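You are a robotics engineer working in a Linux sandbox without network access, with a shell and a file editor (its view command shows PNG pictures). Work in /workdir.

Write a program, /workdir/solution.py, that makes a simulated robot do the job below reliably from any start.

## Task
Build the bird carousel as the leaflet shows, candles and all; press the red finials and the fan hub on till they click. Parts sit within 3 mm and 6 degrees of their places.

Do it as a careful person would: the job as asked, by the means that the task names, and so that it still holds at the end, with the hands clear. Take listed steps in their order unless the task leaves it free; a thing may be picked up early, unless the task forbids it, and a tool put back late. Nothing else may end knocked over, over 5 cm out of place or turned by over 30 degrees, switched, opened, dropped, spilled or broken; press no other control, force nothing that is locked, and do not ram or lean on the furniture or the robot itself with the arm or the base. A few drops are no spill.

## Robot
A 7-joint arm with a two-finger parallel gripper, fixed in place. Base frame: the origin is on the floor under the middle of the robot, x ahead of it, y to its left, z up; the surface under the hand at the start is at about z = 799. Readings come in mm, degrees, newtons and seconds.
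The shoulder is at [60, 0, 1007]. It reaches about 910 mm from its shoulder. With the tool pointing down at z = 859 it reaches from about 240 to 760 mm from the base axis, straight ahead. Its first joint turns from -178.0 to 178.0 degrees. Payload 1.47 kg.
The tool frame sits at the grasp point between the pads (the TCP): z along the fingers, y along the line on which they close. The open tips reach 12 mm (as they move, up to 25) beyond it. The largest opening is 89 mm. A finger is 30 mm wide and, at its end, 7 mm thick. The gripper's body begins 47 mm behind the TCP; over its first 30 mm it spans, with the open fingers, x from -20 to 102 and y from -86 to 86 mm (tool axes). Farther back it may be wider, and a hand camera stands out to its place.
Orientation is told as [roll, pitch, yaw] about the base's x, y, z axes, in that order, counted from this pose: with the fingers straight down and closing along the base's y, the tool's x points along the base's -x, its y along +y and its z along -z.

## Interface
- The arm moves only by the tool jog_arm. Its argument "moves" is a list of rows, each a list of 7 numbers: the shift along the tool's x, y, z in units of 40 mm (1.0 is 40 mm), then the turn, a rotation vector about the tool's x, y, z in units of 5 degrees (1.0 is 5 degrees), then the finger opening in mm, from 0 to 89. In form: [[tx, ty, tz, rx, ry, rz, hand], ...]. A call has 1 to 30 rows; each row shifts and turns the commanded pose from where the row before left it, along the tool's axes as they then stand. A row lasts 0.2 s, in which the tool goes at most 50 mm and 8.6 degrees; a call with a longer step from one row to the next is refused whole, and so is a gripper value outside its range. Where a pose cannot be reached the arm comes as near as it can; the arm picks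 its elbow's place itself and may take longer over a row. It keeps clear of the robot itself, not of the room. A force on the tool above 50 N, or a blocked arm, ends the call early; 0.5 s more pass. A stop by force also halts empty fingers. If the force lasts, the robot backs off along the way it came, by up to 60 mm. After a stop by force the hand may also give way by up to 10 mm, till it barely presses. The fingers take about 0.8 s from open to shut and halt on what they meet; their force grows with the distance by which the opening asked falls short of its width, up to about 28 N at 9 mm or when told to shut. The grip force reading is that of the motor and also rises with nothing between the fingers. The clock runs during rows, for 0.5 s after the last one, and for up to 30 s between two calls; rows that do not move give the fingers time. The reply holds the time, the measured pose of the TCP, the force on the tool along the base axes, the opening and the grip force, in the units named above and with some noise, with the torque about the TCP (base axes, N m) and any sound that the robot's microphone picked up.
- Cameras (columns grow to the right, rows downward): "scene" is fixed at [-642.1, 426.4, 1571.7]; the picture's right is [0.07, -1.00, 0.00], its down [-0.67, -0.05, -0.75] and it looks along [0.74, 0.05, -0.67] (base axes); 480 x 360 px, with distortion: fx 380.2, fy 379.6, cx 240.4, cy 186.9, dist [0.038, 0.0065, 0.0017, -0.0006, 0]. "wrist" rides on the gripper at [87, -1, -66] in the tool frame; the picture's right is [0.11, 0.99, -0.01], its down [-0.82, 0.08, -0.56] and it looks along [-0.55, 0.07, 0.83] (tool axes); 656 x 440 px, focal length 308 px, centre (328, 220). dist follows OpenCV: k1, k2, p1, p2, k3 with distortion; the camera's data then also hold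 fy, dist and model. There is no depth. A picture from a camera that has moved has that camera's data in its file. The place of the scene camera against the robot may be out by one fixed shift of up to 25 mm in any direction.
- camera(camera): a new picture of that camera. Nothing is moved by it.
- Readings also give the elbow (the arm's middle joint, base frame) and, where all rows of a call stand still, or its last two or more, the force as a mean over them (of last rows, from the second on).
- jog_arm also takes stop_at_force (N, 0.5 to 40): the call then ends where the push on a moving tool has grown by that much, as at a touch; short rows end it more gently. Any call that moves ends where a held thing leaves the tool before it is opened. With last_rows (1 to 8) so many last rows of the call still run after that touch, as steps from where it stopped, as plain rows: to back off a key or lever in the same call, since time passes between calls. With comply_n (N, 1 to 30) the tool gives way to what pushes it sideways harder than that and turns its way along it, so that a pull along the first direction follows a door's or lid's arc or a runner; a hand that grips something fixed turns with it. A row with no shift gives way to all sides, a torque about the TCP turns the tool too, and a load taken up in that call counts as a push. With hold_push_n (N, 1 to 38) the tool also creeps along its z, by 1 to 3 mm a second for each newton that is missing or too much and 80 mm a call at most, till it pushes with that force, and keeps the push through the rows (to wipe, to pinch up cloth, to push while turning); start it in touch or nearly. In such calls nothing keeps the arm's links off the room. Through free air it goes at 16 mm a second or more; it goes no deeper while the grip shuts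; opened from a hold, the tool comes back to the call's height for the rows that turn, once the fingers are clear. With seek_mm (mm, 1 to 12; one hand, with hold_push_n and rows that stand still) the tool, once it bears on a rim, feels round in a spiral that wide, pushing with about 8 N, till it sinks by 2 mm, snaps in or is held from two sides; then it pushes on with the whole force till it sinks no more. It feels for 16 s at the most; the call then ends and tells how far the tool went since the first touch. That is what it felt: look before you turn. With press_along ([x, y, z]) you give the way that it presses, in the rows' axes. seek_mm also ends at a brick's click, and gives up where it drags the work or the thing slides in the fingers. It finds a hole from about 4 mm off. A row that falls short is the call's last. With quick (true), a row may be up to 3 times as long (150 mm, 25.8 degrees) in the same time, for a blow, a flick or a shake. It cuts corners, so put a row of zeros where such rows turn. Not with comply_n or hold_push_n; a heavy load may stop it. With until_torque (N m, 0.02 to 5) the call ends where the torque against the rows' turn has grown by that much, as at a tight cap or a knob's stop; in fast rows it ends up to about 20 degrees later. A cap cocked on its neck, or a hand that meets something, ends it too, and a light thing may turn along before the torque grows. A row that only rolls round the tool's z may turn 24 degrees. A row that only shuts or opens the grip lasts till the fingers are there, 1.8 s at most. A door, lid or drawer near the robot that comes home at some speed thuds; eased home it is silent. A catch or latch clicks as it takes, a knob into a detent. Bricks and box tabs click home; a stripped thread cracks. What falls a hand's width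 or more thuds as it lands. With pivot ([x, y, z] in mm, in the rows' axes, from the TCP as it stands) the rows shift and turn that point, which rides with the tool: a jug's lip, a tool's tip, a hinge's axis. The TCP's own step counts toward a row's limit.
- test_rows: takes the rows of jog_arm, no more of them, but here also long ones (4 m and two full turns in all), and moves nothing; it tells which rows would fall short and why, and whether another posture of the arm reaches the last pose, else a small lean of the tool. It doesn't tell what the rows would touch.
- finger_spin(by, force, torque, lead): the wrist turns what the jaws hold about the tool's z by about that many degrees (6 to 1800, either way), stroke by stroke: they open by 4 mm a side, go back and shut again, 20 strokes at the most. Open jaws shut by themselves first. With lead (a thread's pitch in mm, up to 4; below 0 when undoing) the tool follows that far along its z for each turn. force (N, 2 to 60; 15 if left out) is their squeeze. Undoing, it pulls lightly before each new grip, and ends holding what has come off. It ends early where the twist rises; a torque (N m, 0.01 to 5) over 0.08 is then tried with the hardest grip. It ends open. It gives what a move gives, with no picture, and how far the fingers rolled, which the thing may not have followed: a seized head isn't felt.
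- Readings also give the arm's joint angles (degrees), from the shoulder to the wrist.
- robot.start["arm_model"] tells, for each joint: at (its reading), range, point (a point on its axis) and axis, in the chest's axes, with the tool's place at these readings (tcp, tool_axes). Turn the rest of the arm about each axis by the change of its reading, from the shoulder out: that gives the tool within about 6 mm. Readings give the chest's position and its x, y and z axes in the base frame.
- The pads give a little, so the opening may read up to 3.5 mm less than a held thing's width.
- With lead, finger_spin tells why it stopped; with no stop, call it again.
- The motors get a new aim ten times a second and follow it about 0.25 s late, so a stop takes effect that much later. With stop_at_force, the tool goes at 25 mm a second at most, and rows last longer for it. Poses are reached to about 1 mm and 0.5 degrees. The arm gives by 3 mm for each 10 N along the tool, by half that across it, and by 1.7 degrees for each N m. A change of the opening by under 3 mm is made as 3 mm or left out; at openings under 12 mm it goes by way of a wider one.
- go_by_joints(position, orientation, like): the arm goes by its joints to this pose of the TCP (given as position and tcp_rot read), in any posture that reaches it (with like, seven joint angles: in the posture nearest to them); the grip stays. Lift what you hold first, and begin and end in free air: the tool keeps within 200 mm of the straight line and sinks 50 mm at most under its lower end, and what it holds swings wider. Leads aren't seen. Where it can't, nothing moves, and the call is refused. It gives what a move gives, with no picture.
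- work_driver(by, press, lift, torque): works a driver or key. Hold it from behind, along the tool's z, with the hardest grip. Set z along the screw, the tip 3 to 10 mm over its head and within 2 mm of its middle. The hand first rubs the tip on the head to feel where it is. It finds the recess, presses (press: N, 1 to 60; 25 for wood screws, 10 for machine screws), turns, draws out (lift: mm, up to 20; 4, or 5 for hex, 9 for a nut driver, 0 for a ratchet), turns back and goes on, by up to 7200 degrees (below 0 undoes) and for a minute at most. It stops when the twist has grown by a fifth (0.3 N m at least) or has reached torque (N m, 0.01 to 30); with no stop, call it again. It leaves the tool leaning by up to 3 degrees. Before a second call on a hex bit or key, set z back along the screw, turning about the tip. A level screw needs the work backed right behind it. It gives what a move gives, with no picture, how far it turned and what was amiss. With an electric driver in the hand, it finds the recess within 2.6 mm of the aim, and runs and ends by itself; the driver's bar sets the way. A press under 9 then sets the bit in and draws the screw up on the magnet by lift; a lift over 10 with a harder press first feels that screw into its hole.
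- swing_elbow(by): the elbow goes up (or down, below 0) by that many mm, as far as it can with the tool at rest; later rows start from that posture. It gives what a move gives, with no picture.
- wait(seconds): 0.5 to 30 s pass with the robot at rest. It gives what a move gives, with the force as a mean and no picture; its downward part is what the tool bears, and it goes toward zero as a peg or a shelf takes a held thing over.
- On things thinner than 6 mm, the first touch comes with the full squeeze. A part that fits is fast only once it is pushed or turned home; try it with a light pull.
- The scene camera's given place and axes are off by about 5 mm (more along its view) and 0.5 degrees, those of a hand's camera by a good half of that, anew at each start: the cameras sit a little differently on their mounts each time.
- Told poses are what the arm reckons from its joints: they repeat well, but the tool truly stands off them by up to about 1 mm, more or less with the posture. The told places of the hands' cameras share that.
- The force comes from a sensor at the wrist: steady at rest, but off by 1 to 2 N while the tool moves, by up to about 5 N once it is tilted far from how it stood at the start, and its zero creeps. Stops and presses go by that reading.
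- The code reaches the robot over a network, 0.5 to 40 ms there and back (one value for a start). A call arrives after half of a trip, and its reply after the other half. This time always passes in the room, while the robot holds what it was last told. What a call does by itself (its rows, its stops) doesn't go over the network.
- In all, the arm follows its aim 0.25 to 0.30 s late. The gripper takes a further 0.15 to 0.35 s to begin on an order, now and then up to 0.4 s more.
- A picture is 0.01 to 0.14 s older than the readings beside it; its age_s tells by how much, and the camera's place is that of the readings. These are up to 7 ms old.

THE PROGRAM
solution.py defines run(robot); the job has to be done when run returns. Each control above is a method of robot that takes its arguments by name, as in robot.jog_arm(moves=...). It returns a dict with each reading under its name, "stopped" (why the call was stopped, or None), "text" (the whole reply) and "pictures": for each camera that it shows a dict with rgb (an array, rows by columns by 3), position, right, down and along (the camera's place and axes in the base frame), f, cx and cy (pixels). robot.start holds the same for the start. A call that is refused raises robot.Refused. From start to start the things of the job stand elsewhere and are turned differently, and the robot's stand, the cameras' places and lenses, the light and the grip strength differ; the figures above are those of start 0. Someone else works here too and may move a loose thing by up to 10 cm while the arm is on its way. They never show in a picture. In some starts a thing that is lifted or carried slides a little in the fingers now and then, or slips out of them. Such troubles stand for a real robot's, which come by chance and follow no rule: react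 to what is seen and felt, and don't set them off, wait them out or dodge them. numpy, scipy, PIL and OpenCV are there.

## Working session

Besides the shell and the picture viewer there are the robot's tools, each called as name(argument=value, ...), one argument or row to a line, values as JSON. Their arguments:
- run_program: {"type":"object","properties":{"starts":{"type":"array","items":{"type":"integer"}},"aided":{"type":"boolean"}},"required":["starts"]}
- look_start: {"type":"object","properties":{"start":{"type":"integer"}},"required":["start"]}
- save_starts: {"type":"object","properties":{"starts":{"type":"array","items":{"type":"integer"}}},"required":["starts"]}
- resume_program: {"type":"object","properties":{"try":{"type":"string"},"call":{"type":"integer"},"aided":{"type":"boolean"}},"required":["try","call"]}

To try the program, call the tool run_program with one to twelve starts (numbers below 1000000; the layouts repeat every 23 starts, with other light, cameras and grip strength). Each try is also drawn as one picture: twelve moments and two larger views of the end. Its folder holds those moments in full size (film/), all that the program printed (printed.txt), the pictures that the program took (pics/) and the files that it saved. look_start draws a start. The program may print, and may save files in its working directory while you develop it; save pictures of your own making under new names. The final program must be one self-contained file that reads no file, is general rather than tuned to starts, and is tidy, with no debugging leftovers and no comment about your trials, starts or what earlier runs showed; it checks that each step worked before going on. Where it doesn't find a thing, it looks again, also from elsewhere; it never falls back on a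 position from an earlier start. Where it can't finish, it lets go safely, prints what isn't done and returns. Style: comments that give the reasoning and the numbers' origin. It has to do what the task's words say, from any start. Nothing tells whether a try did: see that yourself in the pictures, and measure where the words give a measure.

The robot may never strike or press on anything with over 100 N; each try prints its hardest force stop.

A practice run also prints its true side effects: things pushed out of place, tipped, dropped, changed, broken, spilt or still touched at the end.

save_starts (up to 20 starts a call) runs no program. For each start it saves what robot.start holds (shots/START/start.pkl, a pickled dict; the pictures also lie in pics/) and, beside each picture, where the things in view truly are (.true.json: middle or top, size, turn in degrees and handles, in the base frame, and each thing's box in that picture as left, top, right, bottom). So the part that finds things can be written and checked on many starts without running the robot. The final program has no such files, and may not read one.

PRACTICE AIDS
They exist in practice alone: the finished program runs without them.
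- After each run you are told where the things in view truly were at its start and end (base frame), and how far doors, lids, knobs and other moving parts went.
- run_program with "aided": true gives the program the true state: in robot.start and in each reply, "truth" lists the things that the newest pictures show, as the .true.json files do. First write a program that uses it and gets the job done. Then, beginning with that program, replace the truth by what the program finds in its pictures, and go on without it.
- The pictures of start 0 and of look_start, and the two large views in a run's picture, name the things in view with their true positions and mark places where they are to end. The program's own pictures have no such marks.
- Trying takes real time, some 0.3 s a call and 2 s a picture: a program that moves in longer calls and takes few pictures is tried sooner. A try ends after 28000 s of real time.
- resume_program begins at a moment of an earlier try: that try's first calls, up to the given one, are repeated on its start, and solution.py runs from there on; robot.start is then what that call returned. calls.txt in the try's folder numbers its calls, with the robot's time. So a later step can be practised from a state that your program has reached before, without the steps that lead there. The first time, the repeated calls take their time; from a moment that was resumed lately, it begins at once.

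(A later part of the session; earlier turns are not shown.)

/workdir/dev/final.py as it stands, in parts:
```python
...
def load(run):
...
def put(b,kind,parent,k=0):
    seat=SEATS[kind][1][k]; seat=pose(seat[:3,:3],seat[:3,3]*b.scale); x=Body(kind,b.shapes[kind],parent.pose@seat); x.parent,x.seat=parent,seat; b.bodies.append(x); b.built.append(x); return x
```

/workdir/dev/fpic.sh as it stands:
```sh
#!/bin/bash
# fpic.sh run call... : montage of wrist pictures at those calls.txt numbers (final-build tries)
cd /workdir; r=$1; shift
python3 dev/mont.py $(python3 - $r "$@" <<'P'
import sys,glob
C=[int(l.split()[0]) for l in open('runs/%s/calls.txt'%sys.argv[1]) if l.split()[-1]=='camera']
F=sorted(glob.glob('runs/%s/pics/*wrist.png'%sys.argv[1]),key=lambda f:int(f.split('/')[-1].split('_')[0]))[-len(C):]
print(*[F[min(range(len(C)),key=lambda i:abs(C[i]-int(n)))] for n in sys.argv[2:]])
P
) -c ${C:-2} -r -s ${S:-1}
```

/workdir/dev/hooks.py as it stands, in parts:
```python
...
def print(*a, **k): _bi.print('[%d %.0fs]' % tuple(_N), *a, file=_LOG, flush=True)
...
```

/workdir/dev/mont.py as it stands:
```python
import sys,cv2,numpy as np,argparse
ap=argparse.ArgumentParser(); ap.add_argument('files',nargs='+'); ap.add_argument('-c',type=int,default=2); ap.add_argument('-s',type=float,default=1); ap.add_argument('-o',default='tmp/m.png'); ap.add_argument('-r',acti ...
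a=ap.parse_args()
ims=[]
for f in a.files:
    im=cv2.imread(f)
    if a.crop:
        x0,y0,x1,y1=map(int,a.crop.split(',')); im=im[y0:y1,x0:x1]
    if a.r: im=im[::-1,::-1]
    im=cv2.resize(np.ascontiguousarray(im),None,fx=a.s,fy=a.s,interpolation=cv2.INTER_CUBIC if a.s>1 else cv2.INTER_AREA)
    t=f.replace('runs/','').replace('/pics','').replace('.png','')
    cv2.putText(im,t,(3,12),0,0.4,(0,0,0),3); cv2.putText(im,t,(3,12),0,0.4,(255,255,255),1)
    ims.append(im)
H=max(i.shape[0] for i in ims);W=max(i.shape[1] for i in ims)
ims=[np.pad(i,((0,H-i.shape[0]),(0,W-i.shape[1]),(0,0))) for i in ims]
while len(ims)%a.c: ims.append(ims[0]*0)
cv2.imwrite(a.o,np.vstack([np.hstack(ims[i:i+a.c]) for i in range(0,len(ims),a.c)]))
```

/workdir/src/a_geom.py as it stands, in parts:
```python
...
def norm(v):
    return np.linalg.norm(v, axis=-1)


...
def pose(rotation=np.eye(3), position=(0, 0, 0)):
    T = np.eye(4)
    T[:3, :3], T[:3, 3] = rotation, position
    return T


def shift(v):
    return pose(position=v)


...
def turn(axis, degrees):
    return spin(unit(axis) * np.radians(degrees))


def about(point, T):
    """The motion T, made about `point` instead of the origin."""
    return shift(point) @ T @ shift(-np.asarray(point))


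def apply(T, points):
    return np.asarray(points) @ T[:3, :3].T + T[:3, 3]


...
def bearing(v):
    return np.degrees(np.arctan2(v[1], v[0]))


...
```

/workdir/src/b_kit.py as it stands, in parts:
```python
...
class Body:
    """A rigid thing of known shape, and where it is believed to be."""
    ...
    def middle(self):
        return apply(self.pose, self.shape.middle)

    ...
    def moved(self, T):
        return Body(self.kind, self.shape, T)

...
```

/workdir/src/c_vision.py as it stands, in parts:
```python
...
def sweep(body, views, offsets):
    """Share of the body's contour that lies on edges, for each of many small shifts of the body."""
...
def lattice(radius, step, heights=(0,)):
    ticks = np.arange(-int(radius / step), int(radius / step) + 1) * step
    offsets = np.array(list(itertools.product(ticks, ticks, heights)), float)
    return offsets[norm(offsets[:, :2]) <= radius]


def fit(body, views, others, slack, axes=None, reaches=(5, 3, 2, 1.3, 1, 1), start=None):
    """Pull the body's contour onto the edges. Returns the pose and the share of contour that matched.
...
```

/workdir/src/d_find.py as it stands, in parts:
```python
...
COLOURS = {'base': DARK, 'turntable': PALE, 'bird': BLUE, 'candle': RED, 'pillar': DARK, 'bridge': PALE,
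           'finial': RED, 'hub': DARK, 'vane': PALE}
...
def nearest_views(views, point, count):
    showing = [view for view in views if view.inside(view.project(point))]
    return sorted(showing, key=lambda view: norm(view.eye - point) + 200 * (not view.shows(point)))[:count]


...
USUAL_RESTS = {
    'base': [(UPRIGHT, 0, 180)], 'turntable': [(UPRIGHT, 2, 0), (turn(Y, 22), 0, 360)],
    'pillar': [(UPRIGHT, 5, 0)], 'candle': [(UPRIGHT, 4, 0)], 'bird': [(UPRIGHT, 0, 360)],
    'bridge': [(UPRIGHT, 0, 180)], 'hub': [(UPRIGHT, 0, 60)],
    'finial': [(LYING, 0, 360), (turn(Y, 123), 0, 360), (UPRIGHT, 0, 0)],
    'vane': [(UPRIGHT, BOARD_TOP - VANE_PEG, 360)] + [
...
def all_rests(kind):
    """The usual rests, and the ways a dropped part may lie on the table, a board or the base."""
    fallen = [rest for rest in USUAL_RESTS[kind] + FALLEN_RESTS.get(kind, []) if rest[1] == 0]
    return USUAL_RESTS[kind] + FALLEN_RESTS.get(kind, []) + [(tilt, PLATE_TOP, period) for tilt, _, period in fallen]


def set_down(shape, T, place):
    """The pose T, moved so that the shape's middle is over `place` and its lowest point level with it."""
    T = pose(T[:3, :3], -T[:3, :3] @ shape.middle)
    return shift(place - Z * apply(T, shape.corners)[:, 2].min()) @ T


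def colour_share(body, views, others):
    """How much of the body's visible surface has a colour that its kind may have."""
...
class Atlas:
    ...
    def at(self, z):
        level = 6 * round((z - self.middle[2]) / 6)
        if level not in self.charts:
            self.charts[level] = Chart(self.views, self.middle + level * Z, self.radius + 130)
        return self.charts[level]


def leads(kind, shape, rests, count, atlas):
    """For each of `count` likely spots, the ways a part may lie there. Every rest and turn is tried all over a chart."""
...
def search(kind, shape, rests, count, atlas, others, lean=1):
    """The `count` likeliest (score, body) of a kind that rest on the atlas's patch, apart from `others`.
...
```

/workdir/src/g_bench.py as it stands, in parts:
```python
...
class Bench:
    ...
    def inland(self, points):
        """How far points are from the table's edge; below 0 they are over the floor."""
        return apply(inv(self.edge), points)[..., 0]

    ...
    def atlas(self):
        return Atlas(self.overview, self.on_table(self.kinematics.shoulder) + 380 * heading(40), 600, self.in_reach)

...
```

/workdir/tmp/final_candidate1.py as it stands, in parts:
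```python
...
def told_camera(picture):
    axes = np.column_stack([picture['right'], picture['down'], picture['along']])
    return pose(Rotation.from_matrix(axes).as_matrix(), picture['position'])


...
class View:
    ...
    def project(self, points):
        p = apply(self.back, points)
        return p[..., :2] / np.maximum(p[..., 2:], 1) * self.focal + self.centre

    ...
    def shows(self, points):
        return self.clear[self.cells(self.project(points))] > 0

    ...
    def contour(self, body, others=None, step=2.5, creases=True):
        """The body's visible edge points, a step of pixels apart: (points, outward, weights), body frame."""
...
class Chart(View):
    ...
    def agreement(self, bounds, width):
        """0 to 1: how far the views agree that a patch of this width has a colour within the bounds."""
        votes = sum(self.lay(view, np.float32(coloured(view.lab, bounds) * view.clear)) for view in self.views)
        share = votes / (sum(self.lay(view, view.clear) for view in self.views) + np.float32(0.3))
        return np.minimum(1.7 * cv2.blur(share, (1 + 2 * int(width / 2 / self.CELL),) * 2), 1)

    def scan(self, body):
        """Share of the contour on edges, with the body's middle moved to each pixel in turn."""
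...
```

```bash
cd /workdir && sed -n 175,225p src/d_find.py; sed -n '/^def sweep/,/^def fit/p' src/c_vision.py; grep -n "bridge\|SOCKETS" src/b_kit.py src/f_plan.py
cat > tmp/t1017.py <<'E'
exec(open('/workdir/dev/final.py').read())
b,cams,get=load('057_start1017'); idx={c:i for i,(c,t) in enumerate(cams)}
print(b.scale, b.table)
def show(tag):
    found=search('bridge',b.shapes['bridge'],all_rests('bridge'),4,b.atlas(),b.bodies)
    for s,x in found: print(tag,'%.2f'%s,x.middle.round(1),round(bearing(x.pose[:3,0])),x.pose[2,2].round(2))
    return found
f0=show('first')
ov0=b.overview
b.overview=[get(idx[c]) for c in (347,349,351,353,355,357,359,361,363,365,367,370)]
f=show('second')
pickle.dump((f0[0][1].pose,[x.pose for s,x in f]),open('tmp/br1017.pkl','wb'))
E
python3 tmp/t1017.py
```

```text
    budget = 2 * count + 3 + int((atlas.radius / 120) ** 2)     # spots to fit: a wider patch holds more look-alikes
    spots, offsets = [], lattice(5, 1.6)
    for bodies in leads(kind, shape, rests, 4 * budget, atlas):
        views, trials = nearest_views(atlas.views, bodies[0].middle, 4), []
        for body in bodies:
            scores = sweep(body, views, offsets)
            trials.append((-scores.max(), body.moved(shift(offsets[scores.argmax()]) @ body.pose)))
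            if trials[0][0] > -0.35:
                break
        spots.append((min(cost for cost, _ in trials), (by_cost(trials), views)))
    tried, fitted, found = [], [], []
    for bodies, views in by_cost(spots):
        if len(tried) < budget and all(norm(bodies[0].middle - other.middle) > 6 for other in tried + others):
            tried.append(bodies[0])
            for body in bodies if len(tried) <= count else bodies[:len(rests)]:
                T, match = fit(body, views, others, (5, 5, lean, lean, lean, 15), reaches=(4, 3, 2, 1.5, 1))
                fitted.append((match * np.sqrt(colour_share(body.moved(T), views, others)), body.moved(T)))
    for score, body in sorted(fitted, key=lambda pair: -pair[0]):
        if not any(overlap(body, other) for other in others + [other for _, other in found]):
            found.append((score, body))
    return found[:count]


def search_askew(kind, shape, atlas, others):
    """Like search, for one part that has fallen so that it leans on something. It is slow, as it tries every tilt."""
    step = {'turntable': 10, 'pillar': 10}.get(kind, 22)
    tilts = [turn(Y, tilt) @ turn(Z, yaw) for tilt in range(step // 2, 180, step)
             for yaw in np.arange(0, {'bird': 360, 'vane': 360, 'bridge': 180}.get(kind, 1), step / heading(tilt)[1])]
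    # It may bear on the table, a board or the base, the cups, the turntable's disc or, if a vane, the fan.
    lifts = [0, PLATE_TOP, SOCKET_TOP, PLATE_TOP + (COLLAR_TOP + HUB_TOP if kind == 'vane' else DISC_TOP)]
    found = []
    for lift, k in itertools.product(lifts, range(0, len(tilts), 12)):
        rests = [(tilt, lift * shape.scale, 360) for tilt in tilts[k:k + 12]]
        found += search(kind, shape, rests, 1, atlas, others, lean=10)
    return sorted(found, key=lambda pair: -pair[0])[:1]


def find_table_edge(views, inland, outside):
    """A frame on the table's edge between two places, with its x pointing onto the table."""
    best = (0, None)
    distances, along = np.arange(90, norm(inland - outside), 2.0), np.arange(-450, 451, 20)
    for yaw in bearing(inland - outside) + np.arange(-30, 30.1, 0.5):
        T = shift(inland) @ turn(Z, yaw)
        lines = apply(T, along[:, None] * Y - distances[:, None, None] * X)
        hits, count = 0, 20
        for view in views:
            cells = view.cells(view.project(lines))
            direction = round(bearing(view.back[:3, :3] @ T[:3, 0]) / 22.5) % 8
            hits += np.sum(view.ridges[direction][cells] * view.clear[cells], 1)
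            count += view.clear[cells].sum(1)
        if max(hits / count) > best[0]:
def sweep(body, views, offsets):
    """Share of the body's contour that lies on edges, for each of many small shifts of the body."""
    hits, count = np.zeros(len(offsets)), np.zeros(len(offsets))
    for view in views:
        pixels, directions = view.stencil(body)
        cells = view.cells(pixels + (view.project(body.middle + offsets) - view.project(body.middle))[:, None])
        clear = view.clear[cells]
        hits += np.sum(view.ridges[(directions, *cells)] * clear, 1) / 255
        count += clear.sum(1)
    return hits / (count + 5)


def lattice(radius, step, heights=(0,)):
    ticks = np.arange(-int(radius / step), int(radius / step) + 1) * step
    offsets = np.array(list(itertools.product(ticks, ticks, heights)), float)
    return offsets[norm(offsets[:, :2]) <= radius]


def fit(body, views, others, slack, axes=None, reaches=(5, 3, 2, 1.3, 1, 1), start=None):
src/b_kit.py:11:SOCKETS = [64 * X, -64 * X]                     # the bridge's end holes are as far apart
src/b_kit.py:38:    for at in SOCKETS:
src/b_kit.py:73:def bridge_solids():
src/b_kit.py:74:    holes = [ring(4.5, at + z * Z) for at in (*SOCKETS, 0 * X) for z in (0, BRIDGE_TOP)]
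src/b_kit.py:101:          'candle': candle_solids(), 'pillar': pillar_solids(), 'bridge': bridge_solids(),
src/f_plan.py:20:    'bridge': [Pinch(x * X + 8 * Z, Y, 22, 6, x / 12) for x in (0, 24, 38)],
src/f_plan.py:33:    'bridge': [Pinch(5.5 * Z + y * Y, Z, 11, 6, 1) for y in (-7, 7)],
src/f_plan.py:37:SAME_TO_HOLD = {'bird': (0,), 'bridge': (0, 180), 'vane': (0,)}
1.081404943756049 794.7307025800827
first 0.74 [502.1 214.5 800.7] 150 1.0
first 0.42 [493.8 218.7 814.6] 150 1.0
first 0.23 [-37.7 667.8 805.9] 145 -0.01
first 0.20 [336.  215.4 826.1] 138 0.0
second 0.58 [412.3 298.4 800.6] 150 1.0
second 0.38 [471.7 263.2 812.4] 150 1.0
second 0.33 [532.  228.7 801. ] 150 1.0
second 0.26 [516.2 282.4 804.6] 142 0.0
```

```bash
cd /workdir && sed -n '/^class View/,/^class Chart/p' src/c_vision.py | sed -n '/def contour/,/def traces/p'; sed -n '/^class Body/,$p' src/b_kit.py
cat > tmp/t1017b.py <<'E'
exec(open('/workdir/dev/final.py').read())
b,cams,get=load('057_start1017'); idx={c:i for i,(c,t) in enumerate(cams)}
T0,Ts=pickle.load(open('tmp/br1017.pkl','rb'))
ov=[get(idx[c]) for c in (347,349,351,353,355,357,359,361,363,365,367,370)]
br=Body('bridge',b.shapes['bridge'],Ts[0])
def alts(tag,br,V,others,slack=(4,4,.3,.2,.2,8)):
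    out=[]
    for k in (-1,0,1):
        x=br.moved(br.pose@shift(k*64*b.scale*X)); VV=V or nearest_views(ov,x.middle,4)
        T,m=fit(x,VV,others,slack,None,(8,4,3,2,1.3,1,1)); T2,m2=fit(x,VV,[],slack,None,(8,4,3,2,1.3,1,1))
        out.append('%s m %.2f (no others %.2f) col %.2f'%(T[:3,3].round(),m,m2,colour_share(x.moved(T),VV,others)))
    print(tag,*out,sep=' | ')
alts('ov',br,None,b.bodies)
alts('close',br,[get(idx[374]),get(idx[376])],b.bodies)
tt=put(b,'turntable',b.base); [put(b,'pillar',b.base,k) for k in (0,1)]; oth=list(b.bodies); B=put(b,'bridge',b.base)
cs=(399,405,409,413,417,422,426,430)
for n in range(1,len(cs)+1): alts('seated %d'%cs[n-1],B,[get(idx[cs[n-1]])],oth)
alts('seated two',B,[get(idx[c]) for c in cs[:2]],oth)
E
python3 tmp/t1017b.py
```

```text
    def contour(self, body, others=None, step=2.5, creases=True):
        """The body's visible edge points, a step of pixels apart: (points, outward, weights), body frame."""
        grain = self.grain(body.middle)
        _, _, points, outward, rim = body.shape.outline(apply(inv(body.pose), self.eye), step * grain, creases)
        world = apply(body.pose, points)
        keep = self.inside(self.project(world))
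        if others is not None:
            # Points right beside something in front are dropped too: its edge would pass for theirs.
            aside = 2.5 * grain * outward @ body.pose[:3, :3].T
            for other in (*self.in_front, *others):
                k = np.flatnonzero(keep)
                probes = np.vstack([world[k], world[k] + aside[k]])
                keep[k] = ~other.hides(self.eye, probes).reshape(2, -1).any(0)
        return points[keep], outward[keep], np.where(rim[keep], 1.0, 0.4)

    def traces(self, T, points, outward):
class Body:
    """A rigid thing of known shape, and where it is believed to be."""

    def __init__(self, kind, shape, T):
        self.kind, self.shape, self.pose = kind, shape, T
        self.parent = self.seat = None      # what it has been built onto, and its proper pose on that
        self.fast = False                   # whether it has been heard to click home

    @property
    def middle(self):
        return apply(self.pose, self.shape.middle)

    @property
    def points(self):
        return apply(self.pose, self.shape.points)

    def moved(self, T):
        return Body(self.kind, self.shape, T)

    def hides(self, eye, points):
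        back = inv(self.pose)
        return self.shape.hides(apply(back, eye), apply(back, points))


# ---------------------------------------------------------------------------------------------
# The hand, in the tool frame. Sizes are from the robot's description and its own pictures.
# ---------------------------------------------------------------------------------------------

WIDE_OPEN = 89


def tip_reach(opening):
    """How far the fingertips stand beyond the TCP; they swing on an arc (felt against a table)."""
    return float(np.interp(opening, (0, 8, 15, 30, 50, 70, 89), (24.3, 25, 25.2, 24.8, 22.8, 18.7, 12.4)))


def finger_boxes(opening):
    """(low, high) corners of one finger's plate, the rib on its back, its knuckle and its links."""
    g, tip = opening / 2, tip_reach(opening)
    return [((-15, g, tip - 41), (15, g + 7.2, tip)), ((-8, g + 7, tip - 41), (8, g + 12, tip - 12)),
            ((-15, g + 1, tip - 60), (15, g + 24, tip - 38)), ((-19, 0, -80), (19, g + 42, tip - 56))]


def hand_boxes(opening, load=None):
    """Low and high corners of a finger, the camera, the gripper's housing, the wrist and a carried load."""
    rest = [((0, -24, -100), (108, 24, -47)), ((-20, -50, -80), (20, 50, -47)),
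            ((-42, -58, -150), (60, 58, -75)), ((-48, -48, -290), (48, 48, -150))]
    return np.array(finger_boxes(opening) + rest + ([load] if load else []), np.float32).swapaxes(0, 1)
ov | [472. 264. 795.] m 0.74 (no others 0.74) col 0.91 | [412. 298. 795.] m 0.66 (no others 0.47) col 0.79 | [352. 333. 795.] m 0.53 (no others 0.25) col 0.40
close | [472. 263. 795.] m 0.86 (no others 0.86) col 0.90 | [412. 298. 795.] m 0.69 (no others 0.50) col 0.74 | [353. 333. 795.] m 0.51 (no others 0.27) col 0.42
seated 399 | [358. 332. 931.] m 0.23 (no others 0.23) col 0.29 | [349. 401. 931.] m 0.51 (no others 0.50) col 0.82 | [341. 469. 931.] m 0.92 (no others 0.86) col 0.88
seated 405 | [357. 332. 931.] m 0.20 (no others 0.20) col 0.65 | [349. 401. 931.] m 0.51 (no others 0.50) col 0.69 | [341. 469. 931.] m 0.88 (no others 0.86) col 0.88
seated 409 | [354. 335. 931.] m 0.33 (no others 0.31) col 0.28 | [348. 402. 931.] m 0.45 (no others 0.43) col 0.68 | [340. 470. 931.] m 0.75 (no others 0.73) col 0.90
seated 413 | [356. 332. 931.] m 0.27 (no others 0.27) col 0.22 | [349. 400. 931.] m 0.46 (no others 0.44) col 0.64 | [341. 469. 931.] m 0.79 (no others 0.77) col 0.93
seated 417 | [357. 332. 931.] m 0.34 (no others 0.35) col 0.50 | [349. 401. 931.] m 0.52 (no others 0.50) col 0.54 | [340. 469. 931.] m 0.91 (no others 0.87) col 0.48
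seated 422 | [356. 332. 931.] m 0.00 (no others 0.00) col 0.00 | [348. 401. 931.] m 0.00 (no others 0.00) col 0.00 | [341. 470. 931.] m 0.00 (no others 0.00) col 0.00
seated 426 | [356. 332. 931.] m 0.00 (no others 0.00) col 0.00 | [348. 401. 931.] m 0.00 (no others 0.00) col 0.00 | [341. 470. 931.] m 0.00 (no others 0.00) col 0.00
seated 430 | [356. 332. 931.] m 0.00 (no others 0.00) col 0.00 | [348. 401. 931.] m 0.00 (no others 0.00) col 0.00 | [341. 470. 931.] m 0.00 (no others 0.00) col 0.00
seated two | [358. 332. 931.] m 0.22 (no others 0.22) col 0.49 | [349. 401. 931.] m 0.51 (no others 0.50) col 0.77 | [341. 469. 931.] m 0.91 (no others 0.86) col 0.91
```

```bash
cd /workdir && cat > tmp/t1017c.py <<'E'
exec(open('/workdir/dev/final.py').read())
b,cams,get=load('057_start1017'); idx={c:i for i,(c,t) in enumerate(cams)}
b.overview=ov=[get(idx[c]) for c in (347,349,351,353,355,357,359,361,363,365,367,370)]
atlas=b.atlas(); rests=all_rests('bridge'); off=lattice(5,1.6)
for n,bodies in enumerate(leads('bridge',b.shapes['bridge'],rests,120,atlas)):
    if n<6 or norm(bodies[0].middle[:2]-(472,263))<25:
        V=nearest_views(ov,bodies[0].middle,4)
        print(n,bodies[0].middle[:2].round(),[(round(x.middle[2]),round(bearing(x.pose[:3,0])),round(x.pose[2,2]),round(sweep(x,V,off).max(),2)) for x in bodies[:6]])
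E
python3 tmp/t1017c.py; sed -n '/^class Chart/,/^def sweep/p' src/c_vision.py
```

```text
0 [327. 214.] [(807, 138, 0, np.float64(0.58)), (825, 138, 0, np.float64(0.49)), (807, 143, 0, np.float64(0.49)), (807, 134, 0, np.float64(0.5)), (825, 134, 0, np.float64(0.47)), (825, 143, 0, np.float64(0.48))]
1 [303. 236.] [(807, 138, 0, np.float64(0.56)), (807, 134, 0, np.float64(0.51)), (807, 143, 0, np.float64(0.49)), (807, 129, 0, np.float64(0.46)), (825, 138, 0, np.float64(0.48)), (807, 148, 0, np.float64(0.39))]
2 [359. 188.] [(825, 138, 0, np.float64(0.43)), (825, 134, 0, np.float64(0.42)), (807, 138, 0, np.float64(0.44)), (807, 134, 0, np.float64(0.42)), (825, 143, 0, np.float64(0.42)), (825, 129, 0, np.float64(0.37))]
3 [-51. 674.] [(807, 143, 0, np.float64(0.57)), (807, 148, 0, np.float64(0.54)), (807, 138, 0, np.float64(0.49)), (807, 152, 0, np.float64(0.43)), (807, 134, 0, np.float64(0.46)), (807, 157, 0, np.float64(0.37))]
4 [-27. 656.] [(807, 143, 0, np.float64(0.51)), (807, 138, 0, np.float64(0.45)), (807, 148, 0, np.float64(0.49)), (807, 134, 0, np.float64(0.43)), (807, 125, 0, np.float64(0.38)), (807, 129, 0, np.float64(0.42))]
5 [287. 252.] [(807, 138, 0, np.float64(0.47)), (807, 134, 0, np.float64(0.44)), (807, 143, 0, np.float64(0.44)), (825, 138, 0, np.float64(0.45)), (807, 129, 0, np.float64(0.4)), (807, 148, 0, np.float64(0.36))]
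7 [473. 264.] [(819, 152, 1, np.float64(0.6)), (819, 148, 1, np.float64(0.62)), (819, 157, 1, np.float64(0.49)), (825, 157, 0, np.float64(0.46)), (825, 152, 0, np.float64(0.45)), (825, 166, 0, np.float64(0.44))]
28 [455. 254.] [(825, 152, 0, np.float64(0.44)), (825, 157, 0, np.float64(0.4)), (825, 148, 0, np.float64(0.43)), (825, 162, 0, np.float64(0.38)), (825, 166, 0, np.float64(0.35)), (825, 138, 0, np.float64(0.36))]
29 [493. 258.] [(825, 166, 0, np.float64(0.42)), (825, 157, 0, np.float64(0.43)), (825, 162, 0, np.float64(0.46)), (819, 157, 1, np.float64(0.4)), (825, 148, 0, np.float64(0.44)), (807, 166, 0, np.float64(0.41))]
35 [475. 244.] [(825, 152, 0, np.float64(0.47)), (825, 157, 0, np.float64(0.43)), (825, 148, 0, np.float64(0.48)), (825, 162, 0, np.float64(0.4)), (825, 166, 0, np.float64(0.36)), (807, 152, 0, np.float64(0.41))]
class Chart(View):
    """Pictures laid together on a level plane, as if seen from far above."""

    CELL = 2.0

    def __init__(self, views, middle, radius):
        far = 1e5
        self.pose = frame(-Z, X, middle + far * Z)
        self.eye, self.back, self.focal = self.pose[:3, 3], inv(self.pose), far / self.CELL
        half = int(radius / self.CELL)
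        self.centre, self.size = np.full(2, half), np.full(2, 2 * half + 1)
        self.plane = np.array([X * self.CELL, -Y * self.CELL, middle + half * self.CELL * (Y - X)])
        self.views = views
        total, weights = 0, 1e-12
        for view in views:
            # The most nearly upright view of each spot is least wrong for things off the plane.
            du, dv = np.float32((np.arange(self.size[0]) - self.project(view.eye)[:, None]) * self.CELL / 100)
            weight = self.lay(view, view.clear) * cv2.pow(1 + du ** 2 + dv[:, None] ** 2, -4)
            total, weights = total + self.lay(view, view.lab) * weight[..., None], weights + weight
        self.lab, self.clear = total / weights[..., None], np.uint8(weights > 1e-11)

    def places(self, u, v):
        return np.stack([u, v, np.ones_like(u)], -1) @ self.plane

    def lay(self, view, image):
        """An image of the view's, as it falls on the chart's plane."""
        rays = self.plane @ view.back[:3, :3].T + np.outer(Z, view.back[:3, 3])
        lens = np.array([view.focal * X, view.focal * Y, [*view.centre, 1]])
        return cv2.warpPerspective(image, (rays @ lens).T, tuple(self.size.tolist()),
                                   flags=cv2.INTER_LINEAR | cv2.WARP_INVERSE_MAP)

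    def agreement(self, bounds, width):
        """0 to 1: how far the views agree that a patch of this width has a colour within the bounds."""
        votes = sum(self.lay(view, np.float32(coloured(view.lab, bounds) * view.clear)) for view in self.views)
        share = votes / (sum(self.lay(view, view.clear) for view in self.views) + np.float32(0.3))
        return np.minimum(1.7 * cv2.blur(share, (1 + 2 * int(width / 2 / self.CELL),) * 2), 1)

    def scan(self, body):
        """Share of the contour on edges, with the body's middle moved to each pixel in turn."""
        pixels, directions = self.stencil(body)
        n = self.size[0]
        total = np.zeros((n, n), np.uint16)
        for (u, v), k in zip(np.round(pixels - self.project(body.middle)).astype(int), directions):
            total[max(-v, 0):n - v, max(-u, 0):n - u] += self.ridges[k, max(v, 0):n + v, max(u, 0):n + u]
        return total / np.float32(255 * len(pixels))


def sweep(body, views, offsets):
```

```bash
cd /workdir && cat > tmp/t1017d.py <<'E'
exec(open('/workdir/dev/final.py').read())
b,cams,get=load('057_start1017'); idx={c:i for i,(c,t) in enumerate(cams)}
b.overview=ov=[get(idx[c]) for c in (347,349,351,353,355,357,359,361,363,365,367,370)]
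atlas=b.atlas(); middle=atlas.middle; flat=atlas.at(middle[2]); ims=[]
for kind in ('bridge','hub','bird','turntable','finial'):
  shape=b.shapes[kind]
  for tilt,lift,period in all_rests(kind)[:4 if kind=='bridge' else 1]:
    body=Body(kind,shape,set_down(shape,tilt,middle+lift*Z)); z=apply(body.pose,flat.contour(body,creases=False)[0])[:,2]
    print(kind,lift,np.percentile(z-b.table,[0,25,50,75,100]).round(1))
    if kind=='bridge':
        ch=atlas.at(np.median(z)); u,v=np.round(flat.project(np.array([472,263.5,b.table]))).astype(int)
        g=body.moved(about(middle,turn(Z,150))@body.pose); print('  scan',ch.scan(g)[v-3:v+4,u-3:u+4].max(), 'col',ch.agreement(COLOURS[kind],7)[v,u])
        ims.append(cv2.resize((cv2.cvtColor(np.float32(ch.lab[v-70:v+70,u-70:u+70]),cv2.COLOR_Lab2BGR)*255).astype(np.uint8),None,fx=2.5,fy=2.5))
cv2.imwrite('tmp/m.png',np.hstack(ims))
E
python3 tmp/t1017d.py
```

```text
bridge 0 [11.9 11.9 11.9 11.9 11.9]
  scan 0.98845315 col 0.0653197
bridge 0 [15.8 23.8 23.8 23.8 23.8]
  scan 0.7827931 col 1.0
bridge 18.0 [29.9 29.9 29.9 29.9 29.9]
  scan 0.9498911 col 1.0
bridge 18.0 [33.8 41.8 41.8 41.8 41.8]
  scan 0.8422569 col 1.0
hub 0 [19.5 19.5 19.5 19.5 19.5]
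bird 0 [24.1 24.7 27.  31.6 38.3]
turntable 2 [ 28.   28.   28.   36.9 164.2]
finial 0 [10.2 10.2 10.2 13.7 20.1]
```

View /workdir/tmp/m.png

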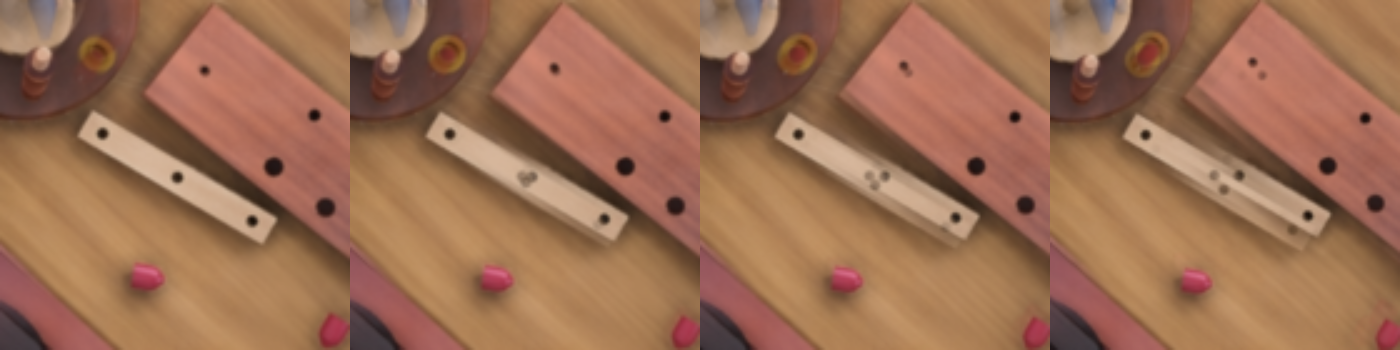

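```bash
cd /workdir && cat > tmp/t1013.py <<'E'
exec(open('/workdir/dev/final.py').read())
b,cams,get=load('057_start1013'); idx={c:i for i,(c,t) in enumerate(cams)}
print(b.scale,b.table,b.base.middle, b.inland(b.base.middle))
F=sorted(glob.glob('/workdir/runs/057_start1013/pics/*wrist.png'),key=lambda f:int(f.split('/')[-1].split('_')[0]))[-len(cams):]
for i,(c,t) in enumerate(cams):
    if 880<t<1100 or t>1740:
        p=json.load(open(F[i][:-4]+'.json')); p=p.get('camera',p) if isinstance(p.get('camera'),dict) else p
        T=told_camera(p)@inv(b.arm.mount); print(c,t,T[:3,3].round(),'inl %.0f h %.0f'%(b.inland(T[:3,3]),T[2,3]-b.table),T[:3,2].round(2))
E
python3 tmp/t1013.py; tail -32 runs/057_start1013/calls.txt | tr '\n' ';'
```

```text
1.0806660319089247 807.3410985407816 [328.62 368.74 824.1 ] 148.00000000000006
523 883.9 [ 368.  417. 1062.] inl 210 h 254 [-0.14  0.03 -0.99]
525 886.3 [289. 416. 991.] inl 154 h 184 [-0.14  0.03 -0.99]
532 898.3 [ 289.  417. 1008.] inl 156 h 201 [-0.15  0.02 -0.99]
537 908.4 [397.  58. 927.] inl -27 h 119 [-0.13 -0.08 -0.99]
539 910.2 [445. 109. 902.] inl 42 h 95 [-0.12 -0.08 -0.99]
543 917.3 [446. 109. 882.] inl 43 h 75 [-0.12 -0.09 -0.99]
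549 927.1 [ 370.  413. 1080.] inl 208 h 273 [ 0.12  0.09 -0.99]
551 928.9 [ 321.  363. 1055.] inl 139 h 248 [ 0.12  0.09 -0.99]
563 951.1 [ 322.  363. 1037.] inl 139 h 230 [ 0.13  0.1  -0.99]
569 974.5 [563. 234. 940.] inl 214 h 133 [ 0.16  0.15 -0.98]
574 980.1 [473. 286. 940.] inl 189 h 133 [ 0.15  0.14 -0.98]
579 985.8 [473. 182. 940.] inl 114 h 133 [ 0.15  0.14 -0.98]
583 989.4 [628. 127. 934.] inl 182 h 127 [ 0.39  0.37 -0.84]
587 994.2 [538. 179. 934.] inl 157 h 127 [ 0.39  0.37 -0.84]
591 998.9 [537.  75. 934.] inl 82 h 127 [ 0.39  0.37 -0.84]
595 1003.7 [583. 161. 934.] inl 176 h 127 [ 0.39  0.37 -0.84]
599 1006.9 [493. 213. 934.] inl 151 h 127 [ 0.39  0.37 -0.84]
603 1010.1 [493. 108. 934.] inl 75 h 127 [ 0.39  0.37 -0.84]
609 1018.8 [ 419.  -23. 1106.] inl -71 h 298 [ 0.5  -0.12 -0.86]
611 1020.6 [ 395.  131. 1106.] inl 23 h 299 [ 0.5   0.1  -0.86]
613 1022.5 [ 309.  261. 1106.] inl 57 h 299 [ 0.42  0.3  -0.86]
615 1024.3 [ 175.  342. 1106.] inl 22 h 299 [ 0.25  0.45 -0.86]
617 1026.2 [  19.  359. 1105.] inl -75 h 298 [ 0.04  0.51 -0.86]
620 1029.0 [ 101.  559. 1105.] inl 126 h 298 [ 0.13  0.49 -0.86]
622 1030.9 [ 280.  514. 1105.] inl 219 h 297 [ 0.28  0.42 -0.86]
624 1032.7 [ 436.  415. 1105.] inl 256 h 297 [ 0.4   0.31 -0.86]
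626 1035.4 [ 550.  270. 1105.] inl 231 h 298 [ 0.48  0.16 -0.86]
628 1037.2 [ 611.   96. 1105.] inl 148 h 298 [ 0.51  0.   -0.86]
630 1039.1 [ 612.  -89. 1105.] inl 16 h 298 [ 0.48 -0.17 -0.86]
632 1041.5 [ 494. -204. 1106.] inl -148 h 298 [ 0.42 -0.29 -0.86]
636 1069.5 [521. 187. 941.] inl 152 h 133 [ 0.2   0.05 -0.98]
640 1072.6 [454. 107. 941.] inl 48 h 133 [ 0.2   0.05 -0.98]
644 1076.0 [557.  89. 941.] inl 106 h 133 [ 0.2   0.05 -0.98]
651 1095.1 [-138.  612.  934.] inl -2 h 126 [ 0.15  0.51 -0.84]
655 1098.8 [-207.  575.  940.] inl -77 h 133 [ 0.06  0.2  -0.98]
1055 1749.9 [531.  70. 940.] inl 75 h 133 [ 0.19 -0.05 -0.98]
1059 1754.5 [566. 168. 941.] inl 169 h 134 [ 0.2  -0.06 -0.98]
1063 1757.8 [464. 150. 940.] inl 85 h 133 [ 0.2  -0.06 -0.98]
1070 1776.5 [-92. 499. 934.] inl -52 h 126 [-0.37  0.39 -0.84]
1074 1781.6 [-102.  589.  934.] inl 7 h 127 [ 0.15  0.52 -0.84]
1059 1754.5 s camera;1060 1755.9 s go_by_joints;1061 1756.7 s jog_arm;1062 1757.7 s jog_arm;1063 1757.8 s camera;1064 1765.0 s jog_arm;1065 1767.4 s go_by_joints;1066 1769.0 s jog_arm;1067 1771.3 s go_by_joints;1068 1772.9 s jog_arm;1069 1776.5 s jog_arm;1070 1776.5 s camera;1071 1779.8 s go_by_joints;1072 1780.6 s jog_arm;1073 1781.6 s jog_arm;1074 1781.6 s camera;1075 1783.7 s jog_arm;1076 1785.0 s go_by_joints;1077 1785.8 s jog_arm;1078 1786.9 s go_by_joints;1079 1787.7 s jog_arm;1080 1789.4 s jog_arm;1081 1790.8 s jog_arm;1082 1806.4 s jog_arm;1083 1822.1 s jog_arm;1084 1837.7 s jog_arm;1085 1838.6 s jog_arm;1086 1839.4 s jog_arm;1087 1840.2 s jog_arm;1088 1841.0 s jog_arm;1089 1841.8 s jog_arm;1090 1842.7 s jog_arm;
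```

```bash
cd /workdir && cat src/e_arm.py
```

```text
# ---------------------------------------------------------------------------------------------
# The arm
# ---------------------------------------------------------------------------------------------

FINGERS_DOWN = np.diag([-1.0, 1, -1])           # the tool's axes at roll, pitch and yaw 0


class Trouble(Exception):
    """A step did not work out; the caller looks again and decides how to go on."""


class Kinematics:
    """The arm's own model, for judging poses before going there."""

    def __init__(self, start):
        model, chest = start['arm_model'], pose(np.transpose(start['chest axes']), start['chest position'])
        self.zero, self.limits = np.array(model['at']), np.transpose(model['range'])
        self.points, self.axes = apply(chest, model['point']), unit(model['axis'] @ chest[:3, :3].T)
        self.crosses = np.cross(np.eye(3), self.axes[:, None])
        self.tool = chest @ frame(model['tool_axes'][2], model['tool_axes'][0], model['tcp'])
        self.shoulder = self.points[0]

    def forward(self, joints):
        """For rows of joint angles: the tool poses, a point on each joint's axis, and the axes."""
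        turned = np.radians(joints - self.zero)[..., None, None]
        chain = np.tile(np.eye(4), (len(joints), 7, 1, 1))
        chain[..., :3, :3] += np.sin(turned) * self.crosses + (1 - np.cos(turned)) * (self.crosses @ self.crosses)
        chain[..., :3, 3] = self.points - (chain[..., :3, :3] @ self.points[..., None])[..., 0]
        for j in range(1, 7):
            chain[:, j] = chain[:, j - 1] @ chain[:, j]
        points, axes = ((chain[..., :3, :3] @ v[..., None])[..., 0] for v in (self.points, self.axes))
        return chain[:, 6] @ self.tool, points + chain[..., :3, 3], axes

    def solve(self, tools, seeds):
        """Joint angles for each tool pose, and whether they reach it. The third joint keeps its seed."""
        tools, joints = np.asarray(tools), np.zeros((len(tools), 7)) + seeds
        for _ in range(30):
            now, points, axes = self.forward(joints)
            # Lengths are scaled by 300 mm, about one link, to weigh as much as radians.
            error = np.c_[(tools - now)[:, :3, 3] / 300,
                          Rotation.from_matrix(tools[:, :3, :3] @ now[:, :3, :3].swapaxes(1, 2)).as_rotvec()]
            J = np.concatenate([np.cross(axes, now[:, None, :3, 3] - points) / 300, axes], 2)
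            J[:, 2] = 0
            step = np.degrees(J @ np.linalg.solve(J.swapaxes(1, 2) @ J + 1e-3 * np.eye(6), error[..., None]))[..., 0]
            step *= 25 / np.maximum(np.abs(step).max(1, keepdims=True), 25)
            before, joints = joints, np.clip(joints + step, self.limits[0] + 6, self.limits[1] - 6)
            if np.abs(joints - before).max() < 0.05:
                break
        return joints, norm(error) < 0.004

    def strain(self, joints):
        """A cost for coming near a joint's limit, a straight elbow or a straight wrist."""
        spare = np.minimum(joints - self.limits[0], self.limits[1] - joints)
        near = np.concatenate([spare / 25, joints[..., 3:4] / 40, np.abs(joints[..., 5:6]) / 20], -1)
        return 4 * np.sum(np.clip(1 - near, 0, 1) ** 2, -1) + np.clip(np.abs(joints[..., 4]) - 90, 0, 90) / 90

    def follow(self, tools):
        """The easiest posture that reaches each of a few nearby poses: (cost, joints for each)."""
        facing = bearing(apply(tools[0], -250 * Z) - self.shoulder)
        seeds = [(facing, 0, 0, 100, 0, 70, roll) for roll in (-115, 0, 115)]
        firsts, reached = self.solve([tools[0]] * 3, seeds)
        best = np.inf, None
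        for first in np.unique(firsts[reached].round(), axis=0):
            joints, reached = self.solve(tools, first)
            if reached.all() and np.abs(joints - first).max() < 70 and self.strain(joints).max() < best[0]:
                best = self.strain(joints).max(), joints
        return best


class Arm:
    """The robot's controls, in terms of poses. `tool` is the measured pose, `aim` the commanded one."""

    def __init__(self, robot):
        self.robot, self.opening, self.clicks = robot, WIDE_OPEN, 0
        self.note(robot.start)
        self.aim, self.mount, self.pictures = self.tool, np.eye(4), 0
        self.picture()

    def note(self, reply):
        rotation = Rotation.from_euler('xyz', reply['tcp_rot'], degrees=True).as_matrix() @ FINGERS_DOWN
        self.tool, self.joints = pose(rotation, reply['position']), np.array(reply['joint angles'])
        self.gap, self.force = reply['finger_gap'], np.array(reply['ft_force'])
        heard = str(reply.get('heard'))         # a push fit that comes off again pops
        self.clicks += heard.count('click') + heard.count('snap') - heard.count('pop')
        return reply['stopped']

    def picture(self):
        """A picture of the hand camera. Its told place on the tool is kept as a running mean."""
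        picture = self.robot.camera(camera='wrist')['pictures']['wrist']
        self.pictures += 1
        self.mount = between(self.mount, inv(self.tool) @ told_camera(picture), 1 / self.pictures)
        return picture

    def jog(self, *path, step=15, rest=0, **options):
        """Move in straight lines through the poses, `step` mm a row. Returns why it stopped, if it did."""
        marks = [self.aim]
        for there in path:
            distance, degrees = apart(marks[-1], there)
            count = 1 + int(max(distance / step, degrees / 6))
            marks += [between(marks[-1], there, k / count) for k in range(1, count + 1)]
        marks += marks[-1:] * rest
        steps = [inv(a) @ b for a, b in zip(marks, marks[1:])]
        rows = [np.r_[T[:3, 3] / 40, np.degrees(rotvec(T)) / 5, self.opening].tolist() for T in steps]
        for k in range(0, len(rows), 30):
            stopped = self.note(self.robot.jog_arm(moves=rows[k:k + 30], **options))
            if stopped:
                self.aim = self.tool
                return stopped
        # Under load the tool stays behind its aim; without a load that means the pose was out of reach.
        self.aim = marks[-1] if max(apart(self.tool, marks[-1])) < 2 + norm(self.force) else self.tool
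        return None

    def move(self, *path, step=15):
        """Like jog, where nothing should be in the way; it ends at rest."""
        stopped = self.jog(*path, step=step, rest=1)
        if not stopped and max(apart(self.tool, path[-1])) > 2:
            self.aim = self.tool
            stopped = self.jog(path[-1], step=step, rest=1)
        if stopped or max(apart(self.tool, path[-1])) > 3:
            raise Trouble(stopped or 'the arm fell short of a pose')

    def swing_to(self, way, joints):
        """Go by the joints to the last pose of `way`; a way that the robot refuses is gone in halves."""
        angles = Rotation.from_matrix(way[-1][:3, :3] @ FINGERS_DOWN).as_euler('xyz', degrees=True)
        try:
            stopped = self.note(self.robot.go_by_joints(position=way[-1][:3, 3].tolist(), orientation=angles.tolist(),
                                                        like=joints[-1].tolist())) or self.jog(rest=1)
        except self.robot.Refused:
            if len(way) < 6:
                return self.move(*way)
            half = len(way) // 2
            self.swing_to(way[:half], joints[:half])
            return self.swing_to(way[half:], joints[half:])
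        self.aim = self.tool
        if stopped:
            raise Trouble(stopped)

    def line_up(self, tool, point):
        """Go to a pose so that `point` (in the tool frame) is within about 0.3 mm of its place.

        The arm's aim moves in steps of 1 mm and 0.5 degrees, coarser than a peg's play; a step of
        lean about the TCP makes up for the fraction of a millimetre.
        """
        self.move(tool, step=8)
        target = apply(tool, point)
        for _ in range(2):
            if norm((target - apply(self.tool, point))[:2]) < 0.35:
                break
            options = []
            for a, b in itertools.product((-0.5, 0, 0.5), repeat=2):
                T = about(self.tool[:3, 3], turn(X, a) @ turn(Y, b)) @ self.tool
                miss = target - apply(T, point)
                options.append((norm((miss - miss.round())[:2]) + 0.15 * apart(T, tool)[1], shift(miss.round()) @ T))
            self.aim = self.tool        # so that the rows are those whole steps
            self.move(cheapest(options))

    def push(self, force, done):
        """Push straight down till done() or till the force is reached, then ease off. Returns done().

        The joints give like springs, which also swings the tool aside; each step takes that back.
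        """
        start, idle = self.tool, self.force[2]

        def straight():
            return shift((self.tool - start)[2, 3] * Z) @ start

        for _ in range(10 + force // 2):
            if done() or self.force[2] - idle > force:
                break
            if self.jog(shift(-2 * Z) @ straight() @ inv(self.tool) @ self.aim):
                break
            print('push', (self.tool - start)[:3, 3], self.force, self.clicks)  #DBG
        self.jog(straight(), step=3)
        return done()

    def grip(self, opening):
        self.opening = float(np.clip(opening, 0, WIDE_OPEN))
        self.jog(rest=3)
```

```bash
cd /workdir && cat > tmp/t1013b.py <<'E'
exec(open('/workdir/dev/final.py').read())
b,cams,get=load('057_start1013'); idx={c:i for i,(c,t) in enumerate(cams)}
f=search('finial',b.shapes['finial'],USUAL_RESTS['finial'],3,b.atlas(),b.bodies)
for s,x in f: print('%.2f'%s,x.middle.round(),x.pose[:3,2].round(2),'inl %.0f'%b.inland(x.middle))
print('edge',b.edge[:3,0])
F=sorted(glob.glob('/workdir/runs/057_start1013/pics/*wrist.png'),key=lambda f:int(f.split('/')[-1].split('_')[0]))[-len(cams):]
for i,(c,t) in enumerate(cams):
    if 100<t<660:
        v=get(i); T=v.tool
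        print(c,round(t),T[:3,3].round(),'inl %.0f'%(b.inland(T[:3,3])),[('%.2f'%colour_share(x,[v],[]) if v.shows(x.middle) else '-') for s,x in f[:2]],end=' | ' if i%2 else '\n')
E
python3 tmp/t1013b.py
```

```text
0.77 [601.  -8. 818.] [-0.38  0.93  0.  ] inl 67
0.75 [524. 112. 817.] [0.74 0.67 0.  ] inl 100
0.22 [633. 192. 818.] [-0.85  0.53  0.  ] inl 233
edge [0.7  0.72 0.  ]
73 124 [ 694.   43. 1076.] inl 168 ['0.90', '0.87']
75 126 [ 668.  108. 1051.] inl 197 ['0.92', '0.91'] | 79 133 [ 668.  108. 1031.] inl 197 ['0.92', '0.90']
84 143 [ 303.  424. 1078.] inl 170 ['-', '0.88'] | 86 145 [ 332.  360. 1055.] inl 144 ['-', '0.78']
94 158 [ 331.  362. 1072.] inl 145 ['-', '0.83'] | 98 196 [525. 328. 965.] inl 255 ['-', '0.93']
100 199 [612. 328. 904.] inl 316 ['-', '0.10'] | 104 206 [625. 299. 892.] inl 304 ['-', '0.91']
119 238 [651.  69. 956.] inl 157 ['0.95', '-'] | 123 241 [549.  50. 956.] inl 72 ['0.95', '0.94']
127 244 [615. -28. 956.] inl 62 ['0.89', '0.94'] | 131 259 [564.  17. 923.] inl 59 ['0.68', '0.55']
133 261 [633.   7. 901.] inl 100 ['0.67', '0.70'] | 137 269 [643.  37. 891.] inl 129 ['0.61', '0.75']
144 280 [ 419.  -23. 1105.] inl -71 ['0.00', '0.78'] | 146 282 [ 396.  131. 1107.] inl 24 ['0.00', '0.92']
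148 284 [ 308.  261. 1107.] inl 56 ['0.00', '0.92'] | 150 285 [ 175.  341. 1107.] inl 22 ['-', '0.86']
152 287 [  20.  358. 1107.] inl -74 ['-', '-'] | 155 290 [ 100.  558. 1104.] inl 125 ['-', '-']
157 292 [ 280.  514. 1104.] inl 219 ['-', '-'] | 159 294 [ 436.  415. 1104.] inl 256 ['0.00', '0.00']
161 296 [ 550.  270. 1104.] inl 232 ['0.00', '0.90'] | 163 298 [ 612.   96. 1105.] inl 149 ['0.00', '0.95']
165 299 [ 613.  -89. 1104.] inl 17 ['0.00', '-'] | 167 301 [ 496. -203. 1104.] inl -146 ['0.00', '0.53']
171 337 [550.  75. 926.] inl 91 ['0.00', '0.65'] | 173 338 [618.  61. 900.] inl 128 ['0.00', '0.84']
177 346 [617.  60. 880.] inl 127 ['0.00', '0.84'] | 192 371 [587.  -2. 961.] inl 62 ['0.00', '0.94']
196 374 [670. -67. 956.] inl 72 ['-', '0.95'] | 200 378 [635.  30. 956.] inl 118 ['0.00', '0.94']
206 388 [ 419.  -23. 1106.] inl -70 ['0.00', '0.78'] | 208 390 [ 396.  132. 1105.] inl 25 ['0.00', '0.95']
210 392 [ 310.  261. 1105.] inl 58 ['0.00', '0.94'] | 213 395 [ 176.  341. 1105.] inl 22 ['-', '0.86']
215 397 [  20.  358. 1107.] inl -74 ['-', '-'] | 217 399 [ 101.  559. 1107.] inl 126 ['-', '-']
219 400 [ 281.  514. 1105.] inl 219 ['-', '-'] | 222 403 [ 435.  416. 1105.] inl 256 ['0.00', '0.00']
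224 405 [ 550.  270. 1106.] inl 231 ['0.00', '0.87'] | 226 407 [ 611.   96. 1107.] inl 148 ['0.00', '0.95']
228 409 [ 612.  -89. 1107.] inl 16 ['0.00', '-'] | 231 412 [ 495. -202. 1106.] inl -146 ['0.00', '0.41']
235 446 [625. -83. 913.] inl 30 ['0.00', '0.77'] | 237 448 [687. -46. 893.] inl 99 ['0.00', '0.32']
241 455 [676. -14. 884.] inl 115 ['0.00', '0.71'] | 262 486 [640. -45. 956.] inl 67 ['0.00', '0.93']
266 489 [605.  53. 956.] inl 113 ['0.00', '-'] | 270 492 [538. -27. 956.] inl 9 ['0.00', '0.83']
276 513 [668.  56. 887.] inl 159 ['0.00', '0.94'] | 278 514 [668.  56. 887.] inl 159 ['0.00', '0.94']
282 521 [652.  12. 886.] inl 117 ['0.00', '0.93'] | 290 536 [271. 269. 950.] inl 36 ['-', '-']
292 538 [310. 331. 932.] inl 107 ['-', '-'] | 298 548 [342. 297. 934.] inl 106 ['-', '-']
304 555 [ 335.  345. 1108.] inl 135 ['-', '0.95'] | 308 561 [ 449.  302. 1054.] inl 184 ['-', '-']
312 564 [ 398.  436. 1083.] inl 245 ['-', '0.86'] | 316 569 [ 209.  434. 1054.] inl 112 ['0.00', '0.75']
321 582 [425. 259. 938.] inl 136 ['-', '-'] | 323 584 [348. 205. 888.] inl 44 ['-', '-']
327 592 [306. 223. 888.] inl 27 ['-', '-'] | 333 600 [419. 407. 953.] inl 239 ['-', '-']
335 602 [357. 372. 935.] inl 170 ['-', '-'] | 342 613 [389. 338. 937.] inl 168 ['-', '-']
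348 620 [ 335.  344. 1107.] inl 135 ['-', '0.93'] | 352 626 [ 448.  304. 1053.] inl 184 ['-', '-']
356 630 [ 398.  436. 1083.] inl 245 ['-', '0.86'] | 360 634 [ 209.  434. 1053.] inl 112 ['0.00', '0.81']
365 646 [607. 135. 958.] inl 173 ['-', '0.95'] | 367 648 [651. 189. 934.] inl 244 ['-', '0.93']
371 655 [639. 201. 915.] inl 244 ['-', '0.89'] | 
```

```bash
cd /workdir && C=4 S=0.62 dev/fpic.sh 057_start1013 98 100 104 119 131 133 137 163 173 177 192 237 241 262 276 282; sed -n '104,144p;177,193p' runs/057_start1013/calls.txt | awk '{printf "%s %s %s; ",$1,$2,substr($4,1,3)}'
```

```text
104 206.4 cam; 105 209.2 jog; 106 213.4 jog; 107 218.2 go_; 108 219.0 jog; 109 223.4 jog; 110 225.6 jog; 111 227.6 jog; 112 229.4 jog; 113 231.6 jog; 114 232.8 jog; 115 233.8 go_; 116 234.6 jog; 117 235.6 jog; 118 237.6 jog; 119 237.6 cam; 120 239.1 go_; 121 239.8 jog; 122 240.8 jog; 123 240.9 cam; 124 242.2 go_; 125 243.0 jog; 126 244.0 jog; 127 244.1 cam; 128 256.4 go_; 129 258.2 jog; 130 259.2 jog; 131 259.2 cam; 132 261.1 jog; 133 261.1 cam; 134 264.7 jog; 135 266.5 jog; 136 268.5 jog; 137 268.6 cam; 138 271.0 jog; 139 272.8 jog; 140 275.8 go_; 141 277.8 jog; 142 278.8 jog; 143 279.7 jog; 144 279.8 cam; 177 345.7 cam; 178 347.3 jog; 179 349.7 jog; 180 354.7 go_; 181 355.4 jog; 182 356.8 jog; 183 359.0 jog; 184 361.0 jog; 185 362.8 jog; 186 365.0 jog; 187 366.2 jog; 188 367.4 go_; 189 368.2 jog; 190 369.2 jog; 191 371.0 jog; 192 371.1 cam; 193 372.6 go_; 
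```

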